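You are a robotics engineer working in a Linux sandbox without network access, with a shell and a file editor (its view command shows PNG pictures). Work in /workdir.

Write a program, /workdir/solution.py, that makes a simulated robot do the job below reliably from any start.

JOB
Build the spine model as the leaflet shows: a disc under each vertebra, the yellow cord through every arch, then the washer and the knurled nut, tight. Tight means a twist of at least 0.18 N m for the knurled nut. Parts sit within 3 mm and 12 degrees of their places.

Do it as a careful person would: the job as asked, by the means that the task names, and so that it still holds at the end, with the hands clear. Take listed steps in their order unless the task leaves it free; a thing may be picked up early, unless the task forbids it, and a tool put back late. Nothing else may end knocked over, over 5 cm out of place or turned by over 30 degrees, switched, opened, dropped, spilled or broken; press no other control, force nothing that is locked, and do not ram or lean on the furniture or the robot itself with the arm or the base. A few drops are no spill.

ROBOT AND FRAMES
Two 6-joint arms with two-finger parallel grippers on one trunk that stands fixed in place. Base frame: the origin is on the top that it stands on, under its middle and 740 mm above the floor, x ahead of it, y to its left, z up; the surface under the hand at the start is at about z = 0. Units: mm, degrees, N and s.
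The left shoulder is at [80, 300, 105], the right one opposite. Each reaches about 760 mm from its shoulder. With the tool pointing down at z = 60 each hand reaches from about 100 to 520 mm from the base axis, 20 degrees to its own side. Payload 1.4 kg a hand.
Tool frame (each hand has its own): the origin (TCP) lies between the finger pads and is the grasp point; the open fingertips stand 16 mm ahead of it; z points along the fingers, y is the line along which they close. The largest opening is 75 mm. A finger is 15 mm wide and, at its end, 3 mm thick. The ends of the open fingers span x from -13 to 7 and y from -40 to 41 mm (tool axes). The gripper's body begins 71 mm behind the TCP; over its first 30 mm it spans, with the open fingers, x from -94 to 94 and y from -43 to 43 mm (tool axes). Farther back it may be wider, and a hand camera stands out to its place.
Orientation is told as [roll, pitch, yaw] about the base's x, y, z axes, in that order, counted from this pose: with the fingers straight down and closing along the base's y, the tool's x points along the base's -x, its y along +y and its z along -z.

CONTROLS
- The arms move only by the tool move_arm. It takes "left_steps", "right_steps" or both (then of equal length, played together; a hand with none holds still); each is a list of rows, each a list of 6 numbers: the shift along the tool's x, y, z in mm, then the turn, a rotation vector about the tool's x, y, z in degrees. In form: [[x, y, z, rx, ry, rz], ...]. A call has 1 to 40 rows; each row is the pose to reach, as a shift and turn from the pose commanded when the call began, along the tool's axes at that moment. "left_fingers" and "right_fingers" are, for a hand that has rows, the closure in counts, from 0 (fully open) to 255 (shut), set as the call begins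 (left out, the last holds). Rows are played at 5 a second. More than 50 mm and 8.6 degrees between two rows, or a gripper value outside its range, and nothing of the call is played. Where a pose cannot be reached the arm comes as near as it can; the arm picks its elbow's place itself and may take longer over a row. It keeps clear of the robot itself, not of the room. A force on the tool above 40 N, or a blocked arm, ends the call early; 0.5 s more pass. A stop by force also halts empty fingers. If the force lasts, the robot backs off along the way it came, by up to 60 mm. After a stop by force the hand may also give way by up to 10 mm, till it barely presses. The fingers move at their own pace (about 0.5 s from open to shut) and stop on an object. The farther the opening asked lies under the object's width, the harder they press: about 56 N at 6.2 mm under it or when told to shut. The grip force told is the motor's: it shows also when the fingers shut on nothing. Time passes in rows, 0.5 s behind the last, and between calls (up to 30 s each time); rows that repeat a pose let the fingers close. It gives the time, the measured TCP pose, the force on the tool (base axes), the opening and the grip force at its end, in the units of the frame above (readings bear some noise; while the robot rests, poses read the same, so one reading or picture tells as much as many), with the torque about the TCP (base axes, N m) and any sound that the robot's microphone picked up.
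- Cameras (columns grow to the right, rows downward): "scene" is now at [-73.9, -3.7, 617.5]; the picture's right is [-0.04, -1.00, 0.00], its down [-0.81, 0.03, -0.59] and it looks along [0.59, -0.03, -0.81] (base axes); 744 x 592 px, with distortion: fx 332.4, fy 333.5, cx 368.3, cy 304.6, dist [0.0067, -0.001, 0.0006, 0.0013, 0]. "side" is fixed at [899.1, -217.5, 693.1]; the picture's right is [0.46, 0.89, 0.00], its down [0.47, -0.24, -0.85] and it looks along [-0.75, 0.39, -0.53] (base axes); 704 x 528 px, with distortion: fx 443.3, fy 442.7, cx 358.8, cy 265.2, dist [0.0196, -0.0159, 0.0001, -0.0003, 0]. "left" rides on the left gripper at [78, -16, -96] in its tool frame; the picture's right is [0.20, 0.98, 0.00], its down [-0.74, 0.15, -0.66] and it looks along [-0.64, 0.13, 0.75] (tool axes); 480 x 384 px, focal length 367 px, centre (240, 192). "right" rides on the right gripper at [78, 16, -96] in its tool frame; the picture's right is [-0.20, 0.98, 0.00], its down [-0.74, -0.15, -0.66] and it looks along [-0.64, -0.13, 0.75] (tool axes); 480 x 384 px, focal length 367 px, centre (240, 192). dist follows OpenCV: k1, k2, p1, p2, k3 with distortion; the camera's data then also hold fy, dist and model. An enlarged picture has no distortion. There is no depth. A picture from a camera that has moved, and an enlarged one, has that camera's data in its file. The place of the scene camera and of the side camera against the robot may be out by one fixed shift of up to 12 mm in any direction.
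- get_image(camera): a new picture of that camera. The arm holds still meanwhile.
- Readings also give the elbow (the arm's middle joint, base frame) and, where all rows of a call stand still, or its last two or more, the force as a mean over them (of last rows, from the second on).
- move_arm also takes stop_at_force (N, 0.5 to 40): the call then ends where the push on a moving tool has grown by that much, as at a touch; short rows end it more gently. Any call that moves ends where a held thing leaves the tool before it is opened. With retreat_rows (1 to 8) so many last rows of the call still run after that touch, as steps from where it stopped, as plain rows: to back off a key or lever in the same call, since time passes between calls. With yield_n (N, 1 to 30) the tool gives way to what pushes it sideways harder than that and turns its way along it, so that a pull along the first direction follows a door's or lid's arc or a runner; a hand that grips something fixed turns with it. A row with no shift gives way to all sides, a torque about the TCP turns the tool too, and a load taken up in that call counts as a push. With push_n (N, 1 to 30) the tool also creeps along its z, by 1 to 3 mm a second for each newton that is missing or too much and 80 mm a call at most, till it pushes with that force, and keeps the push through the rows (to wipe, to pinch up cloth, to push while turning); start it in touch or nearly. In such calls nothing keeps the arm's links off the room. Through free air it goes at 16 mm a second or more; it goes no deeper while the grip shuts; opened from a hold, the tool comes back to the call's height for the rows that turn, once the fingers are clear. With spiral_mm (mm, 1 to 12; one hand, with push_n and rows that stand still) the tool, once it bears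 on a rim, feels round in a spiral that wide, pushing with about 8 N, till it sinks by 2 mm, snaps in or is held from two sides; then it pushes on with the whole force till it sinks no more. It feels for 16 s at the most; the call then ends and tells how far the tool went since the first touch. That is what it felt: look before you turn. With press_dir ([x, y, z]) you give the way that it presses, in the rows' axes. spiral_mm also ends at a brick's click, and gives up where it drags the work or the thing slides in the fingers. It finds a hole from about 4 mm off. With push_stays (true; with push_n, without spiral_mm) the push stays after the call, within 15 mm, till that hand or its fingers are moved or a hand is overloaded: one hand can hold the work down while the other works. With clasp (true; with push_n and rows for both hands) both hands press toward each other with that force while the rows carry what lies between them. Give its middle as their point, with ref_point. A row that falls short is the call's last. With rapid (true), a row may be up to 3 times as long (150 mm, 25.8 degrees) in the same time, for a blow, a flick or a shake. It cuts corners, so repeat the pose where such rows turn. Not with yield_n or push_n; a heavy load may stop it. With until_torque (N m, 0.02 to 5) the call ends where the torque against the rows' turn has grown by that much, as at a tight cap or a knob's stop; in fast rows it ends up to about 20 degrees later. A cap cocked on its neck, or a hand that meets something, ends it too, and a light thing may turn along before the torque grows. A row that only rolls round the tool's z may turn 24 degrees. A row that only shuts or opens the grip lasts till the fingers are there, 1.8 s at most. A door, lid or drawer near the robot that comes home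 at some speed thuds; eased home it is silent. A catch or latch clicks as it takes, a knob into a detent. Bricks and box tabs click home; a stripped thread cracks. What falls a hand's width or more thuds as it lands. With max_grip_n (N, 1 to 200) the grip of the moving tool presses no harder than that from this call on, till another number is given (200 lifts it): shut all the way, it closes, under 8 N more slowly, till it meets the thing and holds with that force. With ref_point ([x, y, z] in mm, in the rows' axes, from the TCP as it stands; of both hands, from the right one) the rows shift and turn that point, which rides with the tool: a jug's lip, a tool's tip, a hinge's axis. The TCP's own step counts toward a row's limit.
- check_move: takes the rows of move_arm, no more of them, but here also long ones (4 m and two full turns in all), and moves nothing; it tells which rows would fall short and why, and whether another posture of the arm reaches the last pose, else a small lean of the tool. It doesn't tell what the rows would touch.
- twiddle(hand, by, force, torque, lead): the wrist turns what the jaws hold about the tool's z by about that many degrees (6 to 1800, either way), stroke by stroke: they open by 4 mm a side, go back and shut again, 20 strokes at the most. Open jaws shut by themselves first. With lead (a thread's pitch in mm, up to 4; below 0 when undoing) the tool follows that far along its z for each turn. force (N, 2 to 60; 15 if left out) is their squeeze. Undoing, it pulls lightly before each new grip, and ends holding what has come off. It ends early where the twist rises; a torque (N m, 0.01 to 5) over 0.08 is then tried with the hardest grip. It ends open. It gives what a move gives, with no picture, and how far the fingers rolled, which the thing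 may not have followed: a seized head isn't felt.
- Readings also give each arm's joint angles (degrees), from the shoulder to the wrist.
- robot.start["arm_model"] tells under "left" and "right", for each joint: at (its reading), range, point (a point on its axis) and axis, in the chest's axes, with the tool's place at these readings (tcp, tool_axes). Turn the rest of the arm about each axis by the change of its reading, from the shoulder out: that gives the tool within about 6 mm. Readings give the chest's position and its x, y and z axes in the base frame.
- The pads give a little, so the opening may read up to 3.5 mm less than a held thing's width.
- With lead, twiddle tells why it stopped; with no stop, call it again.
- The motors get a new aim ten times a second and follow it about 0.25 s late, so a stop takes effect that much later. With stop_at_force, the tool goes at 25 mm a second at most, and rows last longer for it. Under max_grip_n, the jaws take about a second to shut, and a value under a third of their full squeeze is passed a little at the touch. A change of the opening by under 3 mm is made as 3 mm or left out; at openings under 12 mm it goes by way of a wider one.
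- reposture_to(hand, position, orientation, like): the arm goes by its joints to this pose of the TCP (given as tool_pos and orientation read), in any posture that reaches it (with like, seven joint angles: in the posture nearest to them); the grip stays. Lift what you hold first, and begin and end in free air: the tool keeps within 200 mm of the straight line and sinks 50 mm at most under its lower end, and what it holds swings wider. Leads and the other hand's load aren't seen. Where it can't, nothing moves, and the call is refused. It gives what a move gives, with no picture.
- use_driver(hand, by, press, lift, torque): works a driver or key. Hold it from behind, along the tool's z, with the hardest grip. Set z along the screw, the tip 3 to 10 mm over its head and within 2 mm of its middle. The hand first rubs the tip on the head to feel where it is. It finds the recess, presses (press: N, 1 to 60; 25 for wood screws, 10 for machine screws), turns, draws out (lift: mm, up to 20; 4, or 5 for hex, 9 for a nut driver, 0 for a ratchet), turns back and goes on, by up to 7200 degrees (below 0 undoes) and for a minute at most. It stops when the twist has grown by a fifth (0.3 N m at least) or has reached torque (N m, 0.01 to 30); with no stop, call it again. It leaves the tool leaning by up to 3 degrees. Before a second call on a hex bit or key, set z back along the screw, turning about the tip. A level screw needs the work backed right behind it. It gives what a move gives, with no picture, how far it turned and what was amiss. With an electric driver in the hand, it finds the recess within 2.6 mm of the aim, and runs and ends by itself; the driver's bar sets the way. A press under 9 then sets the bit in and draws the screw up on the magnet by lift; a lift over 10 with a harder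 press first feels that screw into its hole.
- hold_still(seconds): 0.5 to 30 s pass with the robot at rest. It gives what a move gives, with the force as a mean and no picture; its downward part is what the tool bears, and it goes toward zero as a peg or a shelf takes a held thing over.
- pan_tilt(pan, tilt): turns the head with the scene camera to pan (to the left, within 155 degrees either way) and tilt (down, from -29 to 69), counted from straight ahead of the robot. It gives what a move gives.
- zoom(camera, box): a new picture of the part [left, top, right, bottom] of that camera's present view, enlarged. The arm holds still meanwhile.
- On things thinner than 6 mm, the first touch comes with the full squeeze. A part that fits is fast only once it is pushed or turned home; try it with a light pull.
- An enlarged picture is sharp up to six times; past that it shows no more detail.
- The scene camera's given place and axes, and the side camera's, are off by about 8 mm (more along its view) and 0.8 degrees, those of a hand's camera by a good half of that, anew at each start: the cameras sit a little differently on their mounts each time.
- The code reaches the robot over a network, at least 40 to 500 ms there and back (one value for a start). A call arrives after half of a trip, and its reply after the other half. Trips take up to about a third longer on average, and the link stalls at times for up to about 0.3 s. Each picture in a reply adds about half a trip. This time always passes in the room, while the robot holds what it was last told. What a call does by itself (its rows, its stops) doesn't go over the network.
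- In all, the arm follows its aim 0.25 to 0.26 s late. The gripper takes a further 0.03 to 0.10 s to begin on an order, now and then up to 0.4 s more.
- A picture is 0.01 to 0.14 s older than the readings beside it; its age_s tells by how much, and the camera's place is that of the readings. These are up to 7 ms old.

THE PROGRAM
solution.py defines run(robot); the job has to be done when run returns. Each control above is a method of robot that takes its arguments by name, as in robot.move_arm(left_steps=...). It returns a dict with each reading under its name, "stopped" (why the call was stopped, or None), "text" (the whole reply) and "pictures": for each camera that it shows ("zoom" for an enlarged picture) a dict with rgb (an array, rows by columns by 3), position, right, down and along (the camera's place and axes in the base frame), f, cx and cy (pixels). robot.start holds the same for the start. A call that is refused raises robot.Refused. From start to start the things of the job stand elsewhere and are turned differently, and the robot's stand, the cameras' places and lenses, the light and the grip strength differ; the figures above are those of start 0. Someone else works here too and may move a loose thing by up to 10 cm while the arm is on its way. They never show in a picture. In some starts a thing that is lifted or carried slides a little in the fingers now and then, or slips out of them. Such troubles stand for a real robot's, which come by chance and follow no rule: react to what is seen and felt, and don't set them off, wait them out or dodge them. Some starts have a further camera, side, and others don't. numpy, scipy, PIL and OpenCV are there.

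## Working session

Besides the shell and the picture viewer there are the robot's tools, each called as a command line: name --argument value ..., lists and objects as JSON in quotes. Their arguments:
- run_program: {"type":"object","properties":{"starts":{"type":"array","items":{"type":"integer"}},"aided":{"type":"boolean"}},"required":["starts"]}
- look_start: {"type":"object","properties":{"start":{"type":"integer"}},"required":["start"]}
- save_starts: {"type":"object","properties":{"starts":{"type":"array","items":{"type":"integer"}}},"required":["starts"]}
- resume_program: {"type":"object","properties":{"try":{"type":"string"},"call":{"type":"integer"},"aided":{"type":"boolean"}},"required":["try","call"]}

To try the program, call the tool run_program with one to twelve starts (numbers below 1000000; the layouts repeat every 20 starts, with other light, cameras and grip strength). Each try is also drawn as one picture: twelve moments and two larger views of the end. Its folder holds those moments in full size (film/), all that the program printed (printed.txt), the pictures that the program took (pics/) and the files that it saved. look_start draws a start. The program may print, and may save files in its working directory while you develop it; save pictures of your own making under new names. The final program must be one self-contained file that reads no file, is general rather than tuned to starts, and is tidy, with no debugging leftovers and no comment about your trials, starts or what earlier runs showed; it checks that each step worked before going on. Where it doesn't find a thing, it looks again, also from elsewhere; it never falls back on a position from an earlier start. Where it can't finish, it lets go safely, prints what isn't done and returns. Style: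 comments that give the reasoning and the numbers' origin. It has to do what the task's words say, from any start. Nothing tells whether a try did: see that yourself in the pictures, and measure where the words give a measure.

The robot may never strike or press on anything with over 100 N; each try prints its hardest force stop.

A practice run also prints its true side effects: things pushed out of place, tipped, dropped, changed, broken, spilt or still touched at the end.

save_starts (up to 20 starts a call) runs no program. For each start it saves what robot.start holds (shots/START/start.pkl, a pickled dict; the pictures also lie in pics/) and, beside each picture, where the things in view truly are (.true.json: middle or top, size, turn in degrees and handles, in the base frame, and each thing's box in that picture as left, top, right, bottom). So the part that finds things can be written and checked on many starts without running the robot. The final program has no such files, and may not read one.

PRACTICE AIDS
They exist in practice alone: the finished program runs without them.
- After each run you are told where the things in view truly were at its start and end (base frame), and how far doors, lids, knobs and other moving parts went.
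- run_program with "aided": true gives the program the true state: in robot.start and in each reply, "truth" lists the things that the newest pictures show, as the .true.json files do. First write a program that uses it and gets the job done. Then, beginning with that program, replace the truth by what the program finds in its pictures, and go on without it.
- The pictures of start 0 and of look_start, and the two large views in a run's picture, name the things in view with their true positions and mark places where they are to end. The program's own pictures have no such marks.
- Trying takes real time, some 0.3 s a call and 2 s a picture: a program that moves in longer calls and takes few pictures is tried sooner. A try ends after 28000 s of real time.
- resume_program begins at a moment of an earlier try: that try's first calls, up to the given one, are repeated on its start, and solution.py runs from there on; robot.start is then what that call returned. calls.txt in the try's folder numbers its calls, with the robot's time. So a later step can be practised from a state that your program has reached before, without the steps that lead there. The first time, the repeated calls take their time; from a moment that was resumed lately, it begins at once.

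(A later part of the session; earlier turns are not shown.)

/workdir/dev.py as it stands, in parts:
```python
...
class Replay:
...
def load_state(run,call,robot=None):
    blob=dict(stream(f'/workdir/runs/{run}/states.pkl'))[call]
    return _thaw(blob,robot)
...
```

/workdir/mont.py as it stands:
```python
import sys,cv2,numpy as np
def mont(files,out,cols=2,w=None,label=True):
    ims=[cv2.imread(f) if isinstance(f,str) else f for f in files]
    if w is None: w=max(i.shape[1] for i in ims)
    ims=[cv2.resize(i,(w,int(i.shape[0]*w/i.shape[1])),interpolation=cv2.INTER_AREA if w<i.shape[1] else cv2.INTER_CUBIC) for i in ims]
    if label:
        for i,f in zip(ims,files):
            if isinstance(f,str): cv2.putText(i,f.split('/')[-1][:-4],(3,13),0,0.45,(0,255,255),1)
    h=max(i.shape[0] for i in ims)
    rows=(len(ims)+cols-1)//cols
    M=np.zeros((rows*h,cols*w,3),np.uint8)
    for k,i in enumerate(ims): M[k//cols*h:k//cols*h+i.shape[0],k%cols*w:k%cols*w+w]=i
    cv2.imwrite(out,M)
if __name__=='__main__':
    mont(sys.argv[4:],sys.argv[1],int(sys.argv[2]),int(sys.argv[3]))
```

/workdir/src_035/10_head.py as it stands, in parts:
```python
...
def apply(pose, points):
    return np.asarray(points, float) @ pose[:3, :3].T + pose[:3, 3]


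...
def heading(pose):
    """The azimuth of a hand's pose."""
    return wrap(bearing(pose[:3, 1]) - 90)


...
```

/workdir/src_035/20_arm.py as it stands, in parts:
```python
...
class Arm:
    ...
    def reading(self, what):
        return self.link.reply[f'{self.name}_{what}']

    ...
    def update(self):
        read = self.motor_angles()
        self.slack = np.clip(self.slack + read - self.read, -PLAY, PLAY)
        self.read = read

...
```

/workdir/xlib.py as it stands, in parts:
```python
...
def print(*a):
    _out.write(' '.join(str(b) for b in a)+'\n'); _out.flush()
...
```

```bash
cd /workdir && cat > t15.py <<'E'
from dev import *
import sys
for spec in sys.argv[1:]:
    run,call,lo,hi=spec.split(':'); call,lo,hi=int(call),int(lo),int(hi)
    R=Replay(run); job=load_state(run,call,R); C=[c for c in R.calls if 'refused' not in c[2]]
    name=next(k for c in C[lo:hi] for k in c[1] if k.endswith('_steps'))[:-6]
    arm=next(a for a in job.arms if a.name==name); print(run,name)
    rows=[]
    for n in range(lo,hi):
        c,kw,r=C[n]
        if c not in('move_arm','hold_still'): continue
        job.link.reply={**job.link.reply,**r}; arm.update()
        F=np.array(r[name+'_force']); T=np.array(r[name+'_torque'])
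        if c=='move_arm':
            if rows: print('%6.1f'%h,'at',p.round(1),'w',np.array([x[2] for x in rows])[[0,-1]],'g',g,'F',np.mean([x[0] for x in rows],0).round(1),'Tz',np.array([x[1][2] for x in rows]))
            rows=[]; h=heading(arm.pose); g=arm.reading('grasp_force'); p=apply(arm.pose,[7,0,6])
        rows.append((F,T,arm.width))
E
python3 t15.py 035_start61:447:509:579 035_start67:450:520:567 035_start70:450:524:587
```

```text
035_start61 left
  13.4 at [333.4 -27.8 238.4] w [46.7 46.7] g 0.1 F [ 1.2  3.4 -2.5] Tz [-0.02]
  14.0 at [333.3 -25.3 239.1] w [25.9 25.9] g 10.7 F [ 0.2  1.6 -0.4] Tz [-0.01]
-113.8 at [332.6 -26.5 237.7] w [25.7 25.7] g 10.2 F [-3.  -1.5 -0.2] Tz [0.06]
-113.8 at [332.4 -26.4 237.8] w [46.7 46.7] g 0.0 F [-1.7  0.8 -0.8] Tz [-0.01]
  13.8 at [333.8 -25.5 239.3] w [46.7 46.7] g 0.0 F [ 0.4  4.4 -2. ] Tz [-0.02]
  14.2 at [333.9 -25.2 239. ] w [25.9 25.9] g 10.8 F [2.3 1.8 0.5] Tz [-0.04]
-113.9 at [332.2 -27.4 237.6] w [25.7 25.7] g 9.6 F [-3.8 -2.2  0.1] Tz [0.03]
-114.0 at [332.1 -27.3 238.1] w [46.7 46.7] g 0.0 F [-3.1 -0.4 -1.8] Tz [0.01]
  13.9 at [334.1 -27.  238.1] w [46.7 46.7] g 0.0 F [ 0.3  3.2 -1.6] Tz [-0.01]
  14.4 at [333.6 -25.3 238.6] w [26.2 26.2] g 12.0 F [1.5 1.  1. ] Tz [-0.03]
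-113.8 at [331.7 -27.2 237.5] w [25.7 25.7] g 9.1 F [-1.9 -1.4 -1.2] Tz [0.05]
-113.8 at [331.8 -27.2 237.3] w [46.7 46.7] g 0.0 F [-2.  -0.6 -0.8] Tz [0.06]
  14.1 at [333.3 -27.2 238.3] w [46.7 46.7] g 0.1 F [ 1.   3.3 -1.3] Tz [-0.02]
  14.2 at [332.2 -25.5 238.3] w [26.5 26.5] g 13.5 F [1.3 2.  0. ] Tz [0.02]
-114.4 at [331.2 -29.4 237.1] w [25.7 25.7] g 8.4 F [-4.8  0.   0.1] Tz [0.13]
-114.5 at [331.3 -29.4 237.6] w [46.7 46.7] g 0.0 F [-0.8 -0.3 -0.5] Tz [0.01]
  13.7 at [334.1 -27.1 237.9] w [46.7 46.7] g 0.1 F [ 0.8  2.2 -1.8] Tz [-0.01]
   6.2 at [333.8 -28.3 235.9] w [46.7 46.7] g 0.1 F [-0.3 -2.4  1. ] Tz [0.08 0.02 0.02 0.05 0.06]
   6.1 at [333.  -25.9 235.1] w [26.7 26.7] g 52.0 F [ 0.4 -0.6  0. ] Tz [0.11]
  -9.2 at [333.9 -26.  235.2] w [26.7 26.7] g 52.0 F [-1.8 -1.1  0.9] Tz [0.16 0.11 0.08 0.15 0.1 ]
 -21.0 at [334.2 -26.8 235. ] w [26.7 26.7] g 52.0 F [-1.8 -0.9 -0.1] Tz [0.24 0.26 0.17 0.13 0.17]
 -28.9 at [334.4 -26.9 235.3] w [26.7 26.7] g 51.6 F [ 0.4 -0.9  1. ] Tz [ 0.11 -0.04 -0.05  0.05 -0.07]
 -36.8 at [334.3 -26.7 235.4] w [26.2 26.2] g 52.2 F [ 0.7 -0.8  1.7] Tz [-0.15]
 -52.1 at [334.9 -27.3 235.5] w [25.1 25.1] g 52.4 F [ 0.6 -2.2  0.1] Tz [0.4  0.26 0.3  0.32 0.22]
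 -56.6 at [334.9 -27.6 235.7] w [25.1 25.1] g 51.6 F [-0.  -2.3  0.4] Tz [0.3  0.22 0.49 0.51 0.14]
 -61.9 at [334.9 -27.7 235.6] w [25.1 25.1] g 51.9 F [ 0.8 -2.   0. ] Tz [0.39 0.38 0.09 0.17 0.21]
 -66.7 at [334.1 -28.  235.4] w [25.1 25.1] g 51.6 F [-0.4 -4.1  0.1] Tz [0.81 0.38 0.22 0.3  0.41]
 -71.9 at [333.9 -28.1 235.7] w [25.4 25.1] g 52.1 F [-0.2 -3.2  0.1] Tz [0.44 0.21 0.35 0.28 0.15]
 -76.6 at [333.8 -28.  235.5] w [25.4 25.4] g 52.0 F [-1.1 -3.5 -0.1] Tz [0.29 0.39 0.32 0.4  0.47]
035_start67 left
  14.0 at [302.4   8.7 238.9] w [46.8 46.8] g 0.0 F [ 1.6  4.9 -3.4] Tz [-0.02]
  14.0 at [302.7   8.9 238.7] w [26.2 26.2] g 12.9 F [-1.1 -0.4  0. ] Tz [0.06]
-114.1 at [301.9  10.9 237.9] w [25.7 25.7] g 10.7 F [-1.5 -0.3  0.2] Tz [0.06]
-114.0 at [303.8  10.  238.3] w [46.8 46.8] g 0.1 F [-0.1  0.   0.3] Tz [0.04]
  13.7 at [303.2   8.3 238.8] w [46.8 46.8] g 0.1 F [ 0.7  3.3 -2.1] Tz [-0.03]
  13.7 at [303.6   9.3 240.5] w [26.2 26.2] g 12.7 F [-0.3  0.5 -0.2] Tz [0.]
-114.0 at [300.8   8.6 239.5] w [26.4 26.4] g 12.5 F [-2.2  0.1 -0.4] Tz [0.09]
-114.2 at [301.4   9.  238.6] w [46.3 46.3] g 0.0 F [-2.8  0.2 -1.8] Tz [0.]
  13.8 at [302.   8. 238.] w [46.3 46.3] g 0.1 F [ 1.8  1.9 -1.3] Tz [-0.03]
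   5.9 at [303.1   9.2 238.3] w [46.3 46.3] g 0.0 F [-0.3 -1.5  0.7] Tz [0.02 0.02 0.05 0.01 0.03]
   6.0 at [303.5   9.7 237.5] w [26.9 26.9] g 50.5 F [ 0.1 -1.7  1.4] Tz [0.03]
  -9.2 at [302.1   9.5 238. ] w [26.9 26.9] g 51.2 F [-3.2 -0.8  0.5] Tz [0.31 0.13 0.13 0.13 0.21]
 -18.4 at [302.2   8.8 237.7] w [26.4 26.4] g 51.3 F [-1.3 -0.7  1.1] Tz [ 0.13 -0.03  0.    0.06  0.09]
 -27.7 at [303.7   7.9 238. ] w [25.4 25.4] g 51.3 F [ 1.9 -1.4 -0.2] Tz [-0.18]
 -43.3 at [303.7   7.1 237.8] w [25.2 25.2] g 50.8 F [ 0.2 -2.2  0.3] Tz [0.15 0.16 0.15 0.25 0.23]
 -49.2 at [303.9   7.  237.8] w [25.2 25.2] g 51.3 F [ 1.5 -4.8  0.1] Tz [0.66 0.28 0.27 0.12 0.15]
 -54.5 at [303.7   7.  237.6] w [25.2 25.2] g 50.9 F [ 0.  -4.  -1.3] Tz [0.46 0.32 0.54 0.16 0.07]
 -59.2 at [303.5   6.8 237.6] w [25.2 25.2] g 51.1 F [-0.  -4.6 -0.8] Tz [0.55 0.55 0.41 0.23 0.14]
035_start70 left
  11.8 at [316.2 -31.1 237.4] w [46.2 46.2] g 0.0 F [ 1.1  3.8 -1.6] Tz [-0.06]
  12.0 at [315.9 -29.7 237.8] w [26.5 26.5] g 13.7 F [3.9 1.8 0. ] Tz [-0.02]
-116.0 at [314.1 -32.2 237.9] w [26.7 26.7] g 14.8 F [-4.8 -2.  -0.4] Tz [0.24]
-116.0 at [314.1 -32.1 238.1] w [46.7 46.7] g 0.0 F [-1.2 -0.2 -1.4] Tz [0.04]
  11.8 at [314.8 -31.8 236.9] w [46.7 46.7] g 0.1 F [ 0.8  3.1 -0.6] Tz [0.01]
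   3.8 at [314.5 -32.9 234.8] w [46.7 46.7] g 0.0 F [-0.3 -2.3  1.3] Tz [0.03 0.06 0.02 0.01 0.03]
   3.6 at [314.4 -30.2 234.6] w [27. 27.] g 54.2 F [-2.4 -0.9  1.3] Tz [0.1]
 -12.0 at [314.8 -30.5 234.7] w [27. 27.] g 54.0 F [-2.1 -0.9  0.1] Tz [0.12 0.14 0.14 0.1  0.19]
 -21.2 at [315.  -30.9 234.9] w [27. 27.] g 54.1 F [-1.5 -1.2  0.1] Tz [0.31 0.19 0.11 0.11 0.21]
 -29.9 at [315.2 -31.1 235. ] w [27. 27.] g 54.5 F [-0.5 -2.3  0.2] Tz [0.4  0.21 0.29 0.2  0.19]
 -34.5 at [315.4 -31.  235. ] w [27. 27.] g 53.7 F [-0.4 -1.8  0. ] Tz [0.35 0.24 0.32 0.17 0.24]
 -39.5 at [315.5 -31.  235.3] w [27. 27.] g 54.3 F [-0.7 -2.6  0.9] Tz [0.68 0.3  0.31 0.22 0.19]
 -44.5 at [316.2 -31.1 235.2] w [26.7 26.7] g 54.3 F [ 0.6 -3.2  0.4] Tz [0.47 0.34 0.31 0.14 0.16]
 -49.2 at [316.2 -31.2 235.2] w [26.7 26.7] g 54.1 F [ 0.5 -2.6  0.6] Tz [0.48 0.3  0.25 0.16 0.37]
 -55.5 at [316.7 -32.1 235. ] w [26.2 25.9] g 54.1 F [ 0.6 -1.2  0.2] Tz [ 0.3  -0.02 -0.08 -0.13 -0.11]
 -60.5 at [317.  -33.  235.5] w [25.4 25.4] g 54.3 F [ 0.8 -4.2  0.8] Tz [0.09]
 -71.7 at [317.4 -34.2 234.9] w [25.4 25.1] g 53.9 F [-1.  -4.8  0.3] Tz [0.87 0.32 0.51 0.25 0.32]
 -76.5 at [316.5 -34.1 235. ] w [25.4 25.4] g 53.7 F [-0.5 -5.1  0.1] Tz [0.49 0.45 0.31 0.33 0.37]
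```

```bash
cd /workdir && ls && wc -l src/*.py && cat src/92_nut.py src/95_run.py
```

```text
build.py
cal1.py
cal2.py
calx.py
dev.py
ds.py
e1.py
e2.py
e3.py
e4.py
e5.py
e6.py
ed.py
geo.py
geo2.py
harness.py
kin.py
kintest.py
kt
mont.py
mounts.pkl
o
pics
plan_pic.py
py
runs
shots
show.py
sm.py
solution.py
src
src_032
src_033
src_034
src_035
start0
t1.py
t10.py
t11.py
t12.py
t13.py
t14.py
t15.py
t16.py
t17.py
t2.py
t3.py
t4.py
t5.py
t6.py
t7.py
t8.py
t9.py
why.py
x1.py
x2.py
x3.py
x4.py
x5.py
x6.py
x_full.py
x_stack.py
xa.py
xl.py
xlib.py
    90 src/10_head.py
   252 src/20_arm.py
   130 src/30_parts.py
   124 src/40_space.py
   511 src/50_vision.py
    58 src/60_calibration.py
   284 src/70_bench.py
   181 src/80_hands.py
   295 src/90_job.py
   158 src/92_nut.py
    68 src/95_run.py
  2151 total


# ----------------------------------------------------------------- the nut

# The arms cannot stand a hand upright over the rod, so a leaning hand swings round it;
# this lean leaves the joints the longest swing.
TURNING_TILT = 71.0
TURNING_WIDTH = 46.0
TIGHT = 0.18
NUT_TRAVEL = NUT_RESTS - SEAT - sum(kind.height for kind in ORDER[:-1])
STEADYING = 12.0        # so much on its base keeps the stand from turning up to twice TIGHT


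class Finisher(Builder):
    """Runs the nut down and tightens it."""

    turned, twist = 0.0, 0.0        # degrees that the nut has been turned, and the most twist in the last stroke
    first_height = None             # where it was seen before any turn

    def at_nut(self, arm, azimuths):
        """Postures, and their room, with the fingers' lower edges on the nut's knurled rim."""
        rim = self.stack[-1].place + 6 * UP
        return arm.ik(np.array([hand_pose(rim, TURNING_TILT, azimuth) @ rigid((-FINGER_EDGE, 0, -6))
                                for azimuth in azimuths]))

    def swing(self, arm, but=()):
        """The azimuths of the longest free stroke, clockwise."""
        azimuths = bearing(self.stand[:3, 3] - arm.points[0]) + np.arange(80, -81, -4)
        postures, room = self.at_nut(arm, azimuths)
        gaps = clearance(arm, postures, self.things(arm, [ROD, CORD, *self.stack[-3:], *but]), TURNING_WIDTH)
        runs, count = ndimage.label((room > 6) & (gaps > 6))
        return max((azimuths[runs == run + 1] for run in range(count)), key=len, default=azimuths[:0])

    def steadying_pose(self, arm):
        """Where this hand can bear on the base and be least in the way of the other's strokes."""
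        other = self.other(arm)
        base = self.stand @ rigid((BASE_BEHIND, 0, BASE_TOP))
        spots = [apply(base @ rigid(turn=yaw * UP), [BASE_HALF - 16, across, 0])
                 for yaw in (0, 90, 180, 270) for across in (-35, -12, 12, 35)]
        poses = np.array([rigid(spot) @ grip_pose(tilt, bearing(spot - arm.points[0]) + swing, 0)
                          for spot in spots for tilt in (48, 38) for swing in (-45, -30, -15, 0, 15, 30, 45)])
        postures, room = arm.ik(poses)
        gaps = clearance(arm, postures, self.things(arm, [PEDESTAL, other]), 14)
        # Lifted by 12 mm, the fingertips' own gap to the base no longer hides that to the pedestal.
        gaps = np.minimum(gaps, clearance(arm, postures, [(PEDESTAL, moved(self.stand, -12 * UP))], 14))
        usable = (np.minimum(room, arm.ik(np.array([drawn_back(pose, STAND_OFF) for pose in poses]))[1]) > 7) & (gaps > 7)
        if not usable.any():
            raise Trouble('no hand can steady the stand')
        strokes = self.at_nut(other, self.swing(other, [arm])[::2])[0]
        free = [np.clip(arms_apart(other, strokes, arm, posture), 0, 12).sum() for posture in postures[usable]]
        return poses[usable][np.argmax(free + gaps[usable])]

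    def steady(self, arm):
        """Hold the stand down; by its own weight alone it would turn along with the nut."""
        goal = self.steadying_pose(arm)
        arm.open_to(14)
        self.go(arm, arm.ik(drawn_back(goal, STAND_OFF))[0])
        arm.slide(moved(goal, 28 * UP))
        arm.slide(moved(goal, 11 * UP))
        before = self.felt(arm, 'force')
        arm.slide(moved(goal, -4 * UP), 20, trim=False)
        arm.press(moved(goal, (arm.pose[2, 3] - goal[2, 3]) * UP), STEADYING)
        log('steady', arm.name, goal[:3, 3], goal[:3, 2], arm.pose[:3, 3] - goal[:3, 3], before, arm.reading('force'))
        if self.felt(arm, 'force') - before < STEADYING / 3:
            raise Trouble('the hand does not bear on the base')

    def felt(self, arm, what):
        """The upright part of the force or torque; under a hard grip single readings chatter."""
        return np.mean([self.link.call('hold_still', seconds=0.5)[f'{arm.name}_{what}'][2] for _ in range(4)])

    def swing_to(self, arm, azimuth, speed=200, **options):
        now = azimuth + wrap(heading(arm.fk(arm.aim)) - azimuth)
        arm.follow(self.at_nut(arm, np.linspace(now, azimuth, 25))[0], speed, **options)

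    def sight_nut(self, arm, azimuths):
        """Where the nut is, as this hand's camera sees it from the middle and the ends of its swing."""
        nut, places = self.stack[-1], []
        for azimuth in (azimuths[-1], azimuths.mean(), azimuths[0]):
            self.swing_to(arm, azimuth)
            seen = self.sight_stacked(self.eyes[arm].look(nut.place, 30), nut, (4, 8))
            show('nut', seen)
            log('nut', azimuth, seen.score, seen.part.place - nut.place, seen.part.place)
            places += [seen.part.place] * int(seen.score > 0.4)
        if not places:
            raise Trouble('the nut is not to be seen on the rod')
        return np.r_[np.mean(places, axis=0)[:2], np.median(places, axis=0)[2]]

    def tighten(self, arm, azimuths, wanted, friction):
        """A stroke in ever smaller steps, until the twist is as wanted; gives the most that was felt."""
        azimuth, twists = azimuths[0], [0.0]
        while azimuth > azimuths[-1] and np.mean(twists[-2:]) <= wanted:
            # A seated nut's twist grows by 0.0055 N m a degree; a step makes up a third of what is missing.
            step = np.clip((wanted - max(self.twist, *twists[-2:])) / 0.0055 / 3, 5, 16)
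            azimuth = max(azimuth - step, azimuths[-1])
            self.swing_to(arm, azimuth, 150, trim=False)
            twist = arm.reading('torque')[2] - friction
            twists.append(self.felt(arm, 'torque') - friction if max(twist, twists[-1]) > 0.07 else twist)
        log('tighten', friction, np.array(twists), arm.width, arm.reading('grasp_force'))
        return np.convolve(twists, [0.5, 0.5]).max()

    def stroke(self, arm, azimuths, wanted):
        """Take the nut anew and turn it on."""
        to_go = NUT_TRAVEL / PITCH * 360 - self.turned
        self.swing_to(arm, azimuths[0])
        if to_go <= 0:
            # Coming clockwise with open fingers shows what the joints' friction adds to the reading.
            azimuths = azimuths[2:]
            self.swing_to(arm, azimuths[0])
            friction = self.felt(arm, 'torque')
        # While the nut should run freely the grip is light, so that it slips if the nut seats early.
        arm.fingers(255, 2, max_grip_n=12 if to_go > 0 else 200)
        if abs(arm.width - 2 * NUT.radius + 1.5) > 4:
            raise Trouble('the fingers did not close on the nut')
        if to_go > 0:
            self.swing_to(arm, azimuths[-1], trim=False)
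        else:
            self.twist = self.tighten(arm, azimuths, wanted, friction)
        turn = wrap(azimuths[0] - heading(arm.pose))
        log('stroke', to_go, turn, arm.width, self.twist)
        arm.open_to(TURNING_WIDTH)
        self.turned += turn
        self.stack[-1].pose = moved(self.stack[-1].pose, -np.clip(to_go, 0, turn) / 360 * PITCH * UP)

    def turn_nut(self, arm):
        nut, azimuths = self.stack[-1], self.swing(arm)
        log('swing', arm.name, azimuths[:1], azimuths[-1:])
        if len(azimuths) < 10:
            raise Trouble('there is no room to turn the nut')
        middle = arm.fk(self.at_nut(arm, [azimuths.mean()])[0][0])
        arm.open_to(TURNING_WIDTH)
        arm.follow(find_way(arm, arm.ik(drawn_back(middle, 40))[0], self.things(arm)))
        arm.slide(middle)
        nut.pose = moved(nut.pose, self.sight_nut(arm, azimuths) - nut.place)
        self.first_height = self.first_height or nut.place[2]
        # The twist is aimed half as high again as asked; a weaker grip that slips first settles for less.
        wanted, most = 1.5 * TIGHT, max(self.turned, NUT_TRAVEL / PITCH * 360) + 900
        self.twist = 0.0
        while self.twist <= wanted:
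            if self.turned > most:
                raise Trouble('the nut does not get tight')
            self.stroke(arm, azimuths, wanted)
            if self.twist > TIGHT * 2 / 3:
                wanted = max(wanted - 0.02, 1.15 * TIGHT)
        if self.first_height - self.sight_nut(arm, azimuths)[2] < NUT_TRAVEL / 2:
            raise Trouble('the nut binds above the washer')

    def screw_down(self):
        """One hand steadies the stand while the other turns the nut."""
        arm = max(self.arms, key=lambda arm: len(self.swing(arm, [self.other(arm)])))
        try:
            self.steady(self.other(arm))
            checkpoint(self)
            self.turn_nut(arm)
        finally:
            arm.open_to(TURNING_WIDTH)
            for hand in (arm, self.other(arm)):
                if np.linalg.norm((hand.pose - self.stand)[:2, 3]) < 90:
                    hand.slide(drawn_back(moved(hand.pose, 10 * UP), 30), trim=False)


# --------------------------------------------------------- the whole job

class Job(Finisher):
    """Takes the steps in order, and after a setback looks at everything anew and tries again."""

    def persist(self, step, tries):
        holds = []
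        for self.setbacks in range(tries):
            checkpoint(self)
            try:
                if holds:
                    self.recover(holds)
                return step()
            except Trouble as trouble:
                log('TROUBLE', trouble)
                if self.setbacks == tries - 1:
                    raise
                holds.append([arm for arm in self.arms if arm.load])

    def recover(self, holds):
        """Find out how things stand; holds lists the arms that had a load at each setback so far."""
        for arm in holds[-1]:
            if not self.holds(arm):
                if np.linalg.norm((arm.pose - self.stand)[:2, 3]) < 25:
                    self.settle(arm)
                arm.load = None
            elif sum(arm in then for then in holds) % 2:
                return self.go(self.other(arm), self.rest(self.other(arm)))
            else:
                # A hold that has failed twice is given up for a new one.
                self.set_aside(arm)
        self.review()

    def prepare(self):
        try:
            self.get_ready()
        except Trouble:
            self.get_ready()

    def build(self):
        for count, kind in enumerate(ORDER):
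            self.persist(lambda: len(self.stack) > count or self.add(kind), 8)
        self.persist(self.screw_down, 4)

    def withdraw(self):
        """Lay down what is still held, and take both hands clear."""
        for arm in sorted(self.arms, key=lambda arm: bool(arm.load)):
            for release in (self.set_aside, self.set_aside, self.let_go):
                with suppress(Trouble):
                    if arm.load:
                        release(arm)
            with suppress(Trouble):
                self.go(arm, self.rest(arm))


def run(robot):
    job = Job(robot)
    try:
        job.prepare()
        job.build()
    except Trouble as trouble:
        log('GAVE UP', trouble)
        missing = [kind.name for kind in ORDER[len(job.stack):]]
        print(f'Not done: {trouble}. Still to go on: {", ".join(missing) or "nothing"}; the nut is not tight.')
    if job.stand is not None:
        job.withdraw()
```

```bash
cd /workdir && cat src/10_head.py src/20_arm.py
```

```text
"""Build the spine model: discs and vertebrae onto the rod, then washer and nut.

Units are mm, degrees, N and N m; poses are 4 x 4 matrices in the base frame.
"""
from contextlib import suppress
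from functools import cached_property

import cv2
import numpy as np
from scipy import ndimage
from scipy.optimize import least_squares
from scipy.spatial import cKDTree
from scipy.spatial.distance import cdist
from scipy.spatial.transform import Rotation

UP = np.array([0.0, 0.0, 1.0])


class Trouble(Exception):
    """A step did not work out; the caller may look again and retry."""


# ---------------------------------------------------------------- geometry

def unit(v):
    return v / np.maximum(np.linalg.norm(v, axis=-1, keepdims=True), 1e-9)


def wrap(angle):
    return (angle + 180.0) % 360.0 - 180.0


def level(azimuth):
    """The horizontal unit vector with this azimuth."""
    a = np.radians(azimuth)
    return np.stack([np.cos(a), np.sin(a), 0 * a], axis=-1)


def bearing(v):
    return np.degrees(np.arctan2(v[1], v[0]))


def rigid(shift=(0, 0, 0), turn=(0, 0, 0)):
    """The pose with this shift and rotation vector."""
    pose = np.eye(4)
    pose[:3, :3] = Rotation.from_rotvec(turn, degrees=True).as_matrix()
    pose[:3, 3] = shift
    return pose


def turn_of(pose):
    return Rotation.from_matrix(pose[..., :3, :3]).as_rotvec(degrees=True)


def apply(pose, points):
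    return np.asarray(points, float) @ pose[:3, :3].T + pose[:3, 3]


def moved(pose, shift):
    return rigid(shift) @ pose


def turned(pose, turn, centre):
    """The pose after a turn about a point, both given in the base frame."""
    return rigid(centre, turn) @ rigid(-np.asarray(centre)) @ pose


def tool_pose(position, roll_pitch_yaw):
    pose = rigid(position)
    pose[:3, :3] = Rotation.from_euler('xyz', roll_pitch_yaw, degrees=True).as_matrix() * [-1, 1, -1]
    return pose


def hand_pose(position, tilt, azimuth):
    """Jaws closing level; the fingers lean from straight down toward the azimuth."""
    return tool_pose(position, [0, -tilt, azimuth])


def heading(pose):
    """The azimuth of a hand's pose."""
    return wrap(bearing(pose[:3, 1]) - 90)


def between(start, end, count):
    """Poses on the straight way from start to end, both included."""
    turn = turn_of(end @ np.linalg.inv(start))
    shift = end[:3, 3] - start[:3, 3]
    return np.array([moved(turned(start, s * turn, start[:3, 3]), s * shift)
                     for s in np.linspace(0, 1, count)])


# -------------------------------------------------------------------- arms

JOINTS = [0, 1, 3, 4, 5, 6]     # the third of the seven listed joints is a dummy
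# Friction leaves a motor this far behind its aim, and a link is a further PLAY behind
# its motor (degrees; measured by reversing each joint and watching with the hand camera).
LAG = np.array([0.2, 0.4, 0.4, 0.7, 0.5, 0.4])
PLAY = np.array([0.15, 0.0, 0.0, 0.05, 0.13, 0.1])
# N m for each radian that a motor is kept from its aim (from the force read while pressing).
STIFFNESS = np.array([80.0, 80.0, 80.0, 10.0, 10.0, 10.0])


class Link:
    """The connection to the robot; it keeps the newest readings."""

    def __init__(self, robot):
        self.robot = robot
        self.reply = robot.start

    def call(self, control, **arguments):
        try:
            reply = getattr(self.robot, control)(**arguments)
        except self.robot.Refused as refusal:
            raise Trouble(f'{control} was refused: {refusal}') from None
        self.reply = {**self.reply, 'stopped': None, **reply}
        return reply


class Arm:
    """Kinematics and motion of one arm, in true joint angles.

    The true angles differ from the read ones by an offset that the calibration finds.
    Commands lead the wanted angles by the friction lag, so the soft arm keeps to its path.
    """

    def __init__(self, link, name):
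        self.link, self.name = link, name
        self.side = 1 if name == 'left' else -1
        start = link.robot.start
        model = start['arm_model'][name]
        chest = rigid(start['chest position'])
        chest[:3, :3] = np.transpose(start['chest axes'])
        self.home = np.array(model['at'])[JOINTS]
        self.range = np.array(model['range'])[JOINTS]
        self.points = apply(chest, np.array(model['point'])[JOINTS])
        self.axes = unit(np.array(model['axis'])[JOINTS] @ chest[:3, :3].T)
        tool = rigid(model['tcp'])
        tool[:3, :3] = Rotation.from_matrix(np.transpose(model['tool_axes'])).as_matrix()
        self.tool = chest @ tool
        self.twists = np.zeros((6, 4, 4))
        self.twists[:, :3, :3] = np.cross(np.eye(3), self.axes[:, None])
        self.twists[:, :3, 3] = np.cross(self.points, self.axes)
        self.offset = np.zeros(6)       # true minus read angles
        self.bias = np.zeros(6)         # middle of the friction band
        self.lag = LAG.copy()           # half its width
        self.doubt = np.tile(np.diag([0.4, 0.2]) ** 2, (6, 1, 1))       # covariance of these two
        self.lean = np.zeros(6)         # where in that band each command stands, -1 to 1
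        self.slack = np.zeros(6)        # how far each link trails its motor
        self.load = None                # the held part and its pose in the tool frame
        self.grip = None                # the tool's pose in that part's frame as it was planned
        self.read = self.motor_angles()
        self.command, self.aim = None, self.q

    def links(self, q):
        """How each link has moved from the model's posture; q may hold many postures."""
        turn = np.radians(q - self.home)[..., None, None]
        out = np.eye(4) + np.sin(turn) * self.twists + (1 - np.cos(turn)) * (self.twists @ self.twists)
        for j in range(1, 6):
            out[..., j, :, :] = out[..., j - 1, :, :] @ out[..., j, :, :]
        return out

    def fk(self, q):
        return self.links(q)[..., 5, :, :] @ self.tool

    def rates(self, links):
        """The TCP's shift and the tool's turn for a radian of each joint."""
        axes = np.einsum('njab,jb->nja', links[..., :3, :3], self.axes)
        points = np.einsum('njab,jb->nja', links[..., :3, :3], self.points) + links[..., :3, 3]
        return np.cross(axes, (links[:, 5] @ self.tool)[:, None, :3, 3] - points), axes

    def toward(self, q, goal, damping):
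        """A damped least-squares step from postures toward poses, and by how much they miss these."""
        links = self.links(q)
        now = links[:, 5] @ self.tool
        # A radian counts like 200 mm, about the length of the hand.
        miss = np.c_[goal[:, :3, 3] - now[:, :3, 3], 200 * np.radians(turn_of(goal @ np.linalg.inv(now)))]
        shifts, axes = self.rates(links)
        rates = np.concatenate([shifts, 200 * axes], axis=2)
        step = np.linalg.solve(rates @ rates.transpose(0, 2, 1) + damping ** 2 * np.eye(6), rates @ miss[..., None])
        return np.degrees(step[..., 0]), miss

    def ik(self, poses, seed=None):
        """Postures for the poses, and how many degrees each stays inside the joint ranges."""
        goal = np.reshape(poses, (-1, 4, 4))
        q = np.tile(self.home if seed is None else seed, (len(goal), 1))
        if seed is None:
            away = (goal[:, :3, 3] - 150 * goal[:, :3, 2] - self.points[0]).T
            q[:, 0] = bearing(away) * np.sign(self.axes[0, 2])
            q[:, 5] = wrap(bearing(away) - bearing(goal[:, :3, 1].T) + 90) * np.sign(-self.axes[5, 2])
        for _ in range(40):
            step, miss = self.toward(q, goal, 5)
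            if np.abs(miss).max() < 0.005:
                break
            q += step * np.minimum(1, 20 / (np.abs(step).max(axis=1, keepdims=True) + 1e-9))
        room = np.where(np.abs(miss).max(axis=1) < 0.3, self.room(q), -99.0)
        return (q, room) if np.ndim(poses) == 3 else (q[0], room[0])

    def room(self, q):
        """Degrees left to the nearest joint limit, for the true and for the read angles."""
        low = self.range[:, 0] + np.maximum(self.offset, 0)
        high = self.range[:, 1] + np.minimum(self.offset, 0)
        return np.minimum(q - low, high - q).min(axis=-1)

    def reading(self, what):
        return self.link.reply[f'{self.name}_{what}']

    def motor_angles(self):
        """The joints' readings (good to 1 mrad), bettered by that of the tool's pose (good to 0.1 mm)."""
        angles = np.array(self.reading('joint angles'))[JOINTS]
        pose = tool_pose(self.reading('tool_pos'), self.reading('orientation'))
        return angles + self.toward(angles[None], pose[None], 100)[0][0]

    @property
    def q(self):
        return self.read - self.slack + self.offset

    @property
    def pose(self):
        return self.fk(self.q)

    @property
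    def width(self):
        return self.reading('width')

    def update(self):
        read = self.motor_angles()
        self.slack = np.clip(self.slack + read - self.read, -PLAY, PLAY)
        self.read = read

    def resync(self):
        """Make the commanded pose known again, which a cut-short call leaves open."""
        self.update()
        here = self.fk(self.read)
        angles = Rotation.from_matrix(here[:3, :3] * [-1, 1, -1]).as_euler('xyz', degrees=True)
        self.command = self.read.copy()
        try:
            self.link.call('reposture_to', hand=self.name, position=here[:3, 3].tolist(),
                           orientation=angles.tolist(), like=np.insert(self.read, 2, 0).tolist())
        except Trouble:
            # Refused close to the other arm; then the command is still about one lag ahead.
            self.command += self.bias + self.lean * self.lag
        self.update()
        self.lean = np.clip((self.command - self.read - self.bias) / self.lag, -1, 1)
        self.aim = self.q

    def play(self, path, trim=True, **options):
        """Run through the postures, a row each.

        With trim, what is left of the error corrects later commands; it must be off
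        whenever the hand may bear on something, or the push would keep growing.
        """
        if self.command is None:
            self.resync()
        commands, before = [], self.q
        for q in path:
            # A joint that turns back by 0.1 degree has its command cross the whole band.
            self.lean = np.clip(self.lean + (q - self.aim) / 0.05, -1, 1)
            self.aim = q
            commands.append(q - self.offset + self.bias + self.lean * (self.lag + PLAY))
        rows, last = [], self.command
        for command in commands:
            step = np.linalg.inv(self.fk(last)) @ self.fk(command)
            parts = int(max(np.linalg.norm(step[:3, 3]) / 48, np.linalg.norm(turn_of(step)) / 8.2)) + 1
            rows.extend(np.linspace(last, command, parts + 1)[1:])
            last = command
        # A row's turn is told from the call's start, so a call must stay well under 180 degrees.
        while rows:
            steps = np.linalg.inv(self.fk(self.command)) @ self.fk(np.array(rows[:40]))
            turns = turn_of(steps)
            count = np.argmax(np.r_[np.linalg.norm(turns, axis=1) > 150, True])
            steps = np.c_[steps[:, :3, 3], turns][:count]
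            reply = self.link.call('move_arm', **{self.name + '_steps': steps.tolist()}, **options)
            self.command, rows = rows[count - 1], rows[count:]
            self.update()
            why = reply['stopped'] or next((key for key in reply if 'out of reach' in key), None)
            if why:
                self.resync()
                raise Trouble(f'the {self.name} arm stopped: {why}')
        # Bias and lag drift with the posture, by about 0.2 and 0.06 degree over 40 degrees.
        self.doubt += np.diag([0.2, 0.06]) ** 2 * (np.abs(self.q - before).max() + 1) / 40
        if trim:
            self.trim()

    def trim(self):
        """Share the error left on each joint between its bias and its lag (a Kalman step)."""
        weights = np.c_[np.ones(6), self.lean] * (np.abs(self.lean) > 0.99)[:, None]
        spread = np.einsum('jab,jb->ja', self.doubt, weights)
        gain = spread / ((spread * weights).sum(axis=1, keepdims=True) + 0.03 ** 2)
        log('trim', self.name, self.q, self.lean, self.command - self.read, self.aim - self.q)
        change = gain * (self.aim - self.q)[:, None]
        # One odd reading must not spoil a lag; with the elbow nearly straight they are all odd.
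        lag = np.clip(self.lag + np.clip(change[:, 1], -0.12, 0.12) * (self.q[2] > 50), 0.03, 1.4)
        self.bias = np.clip(self.bias + (change * weights).sum(axis=1) - self.lean * (lag - self.lag), -2.5, 2.5)
        self.lag = lag
        self.doubt -= gain[:, :, None] * spread[:, None, :]
        self.aim = self.q

    def follow(self, postures, speed=150.0, **options):
        """Go through the postures at about this many mm/s, easing in and out."""
        way = np.vstack([self.aim, postures])
        poses = self.fk(way)
        steps = np.linalg.inv(poses[:-1]) @ poses[1:]
        # A degree of the hand or of a joint takes as long as 5 or 3.5 mm of travel.
        length = np.max([np.linalg.norm(steps[:, :3, 3], axis=1), 5 * np.linalg.norm(turn_of(steps), axis=1),
                         3.5 * np.abs(np.diff(way, axis=0)).max(axis=1)], axis=0)
        along = np.r_[0, np.cumsum(length + 1e-6)]
        count = int(along[-1] / (0.2 * speed)) + 1
        pace = np.convolve(np.ones(count), [1, 1, 1] if along[-1] > 10 else [1])
        at = along[-1] * np.cumsum(pace) / pace.sum()
        self.play(np.array([np.interp(at, along, joint) for joint in way.T]).T, **options)

    def line(self, goal):
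        """Postures along the straight way to a pose."""
        postures, room = self.ik(between(self.fk(self.aim), goal, 9)[1:], self.aim)
        if room.min() < 0.5:
            raise Trouble(f'the {self.name} arm cannot reach along its way')
        return postures

    def slide(self, goal, speed=80.0, **options):
        self.follow(self.line(goal), speed, **options)

    def press(self, pose, force):
        """Bear straight down on what the tool meets in this pose; the soft joints act as springs."""
        q = self.line(pose)[-1]
        levers = self.rates(self.links(q[None]))[0][0, :, 2] / 1000
        self.follow([q, q - np.degrees(force * levers / STIFFNESS)], 25, trim=False)

    def fingers(self, counts, rows=3, **options):
        """Work the fingers while the arm holds its command."""
        if self.command is None:
            self.resync()
        self.link.call('move_arm', **{self.name + '_steps': [[0] * 6] * rows,
                                      self.name + '_fingers': int(counts)}, **options)
        self.update()

    def open_to(self, width):
        self.fingers(counts_for(width))


def counts_for(width):
    """The crank makes the opening a curved function of the counts (read off the gripper)."""
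    return int(np.interp(width, [0, 22, 37, 41, 51, 75], [255, 180, 130, 115, 80, 0]))
```

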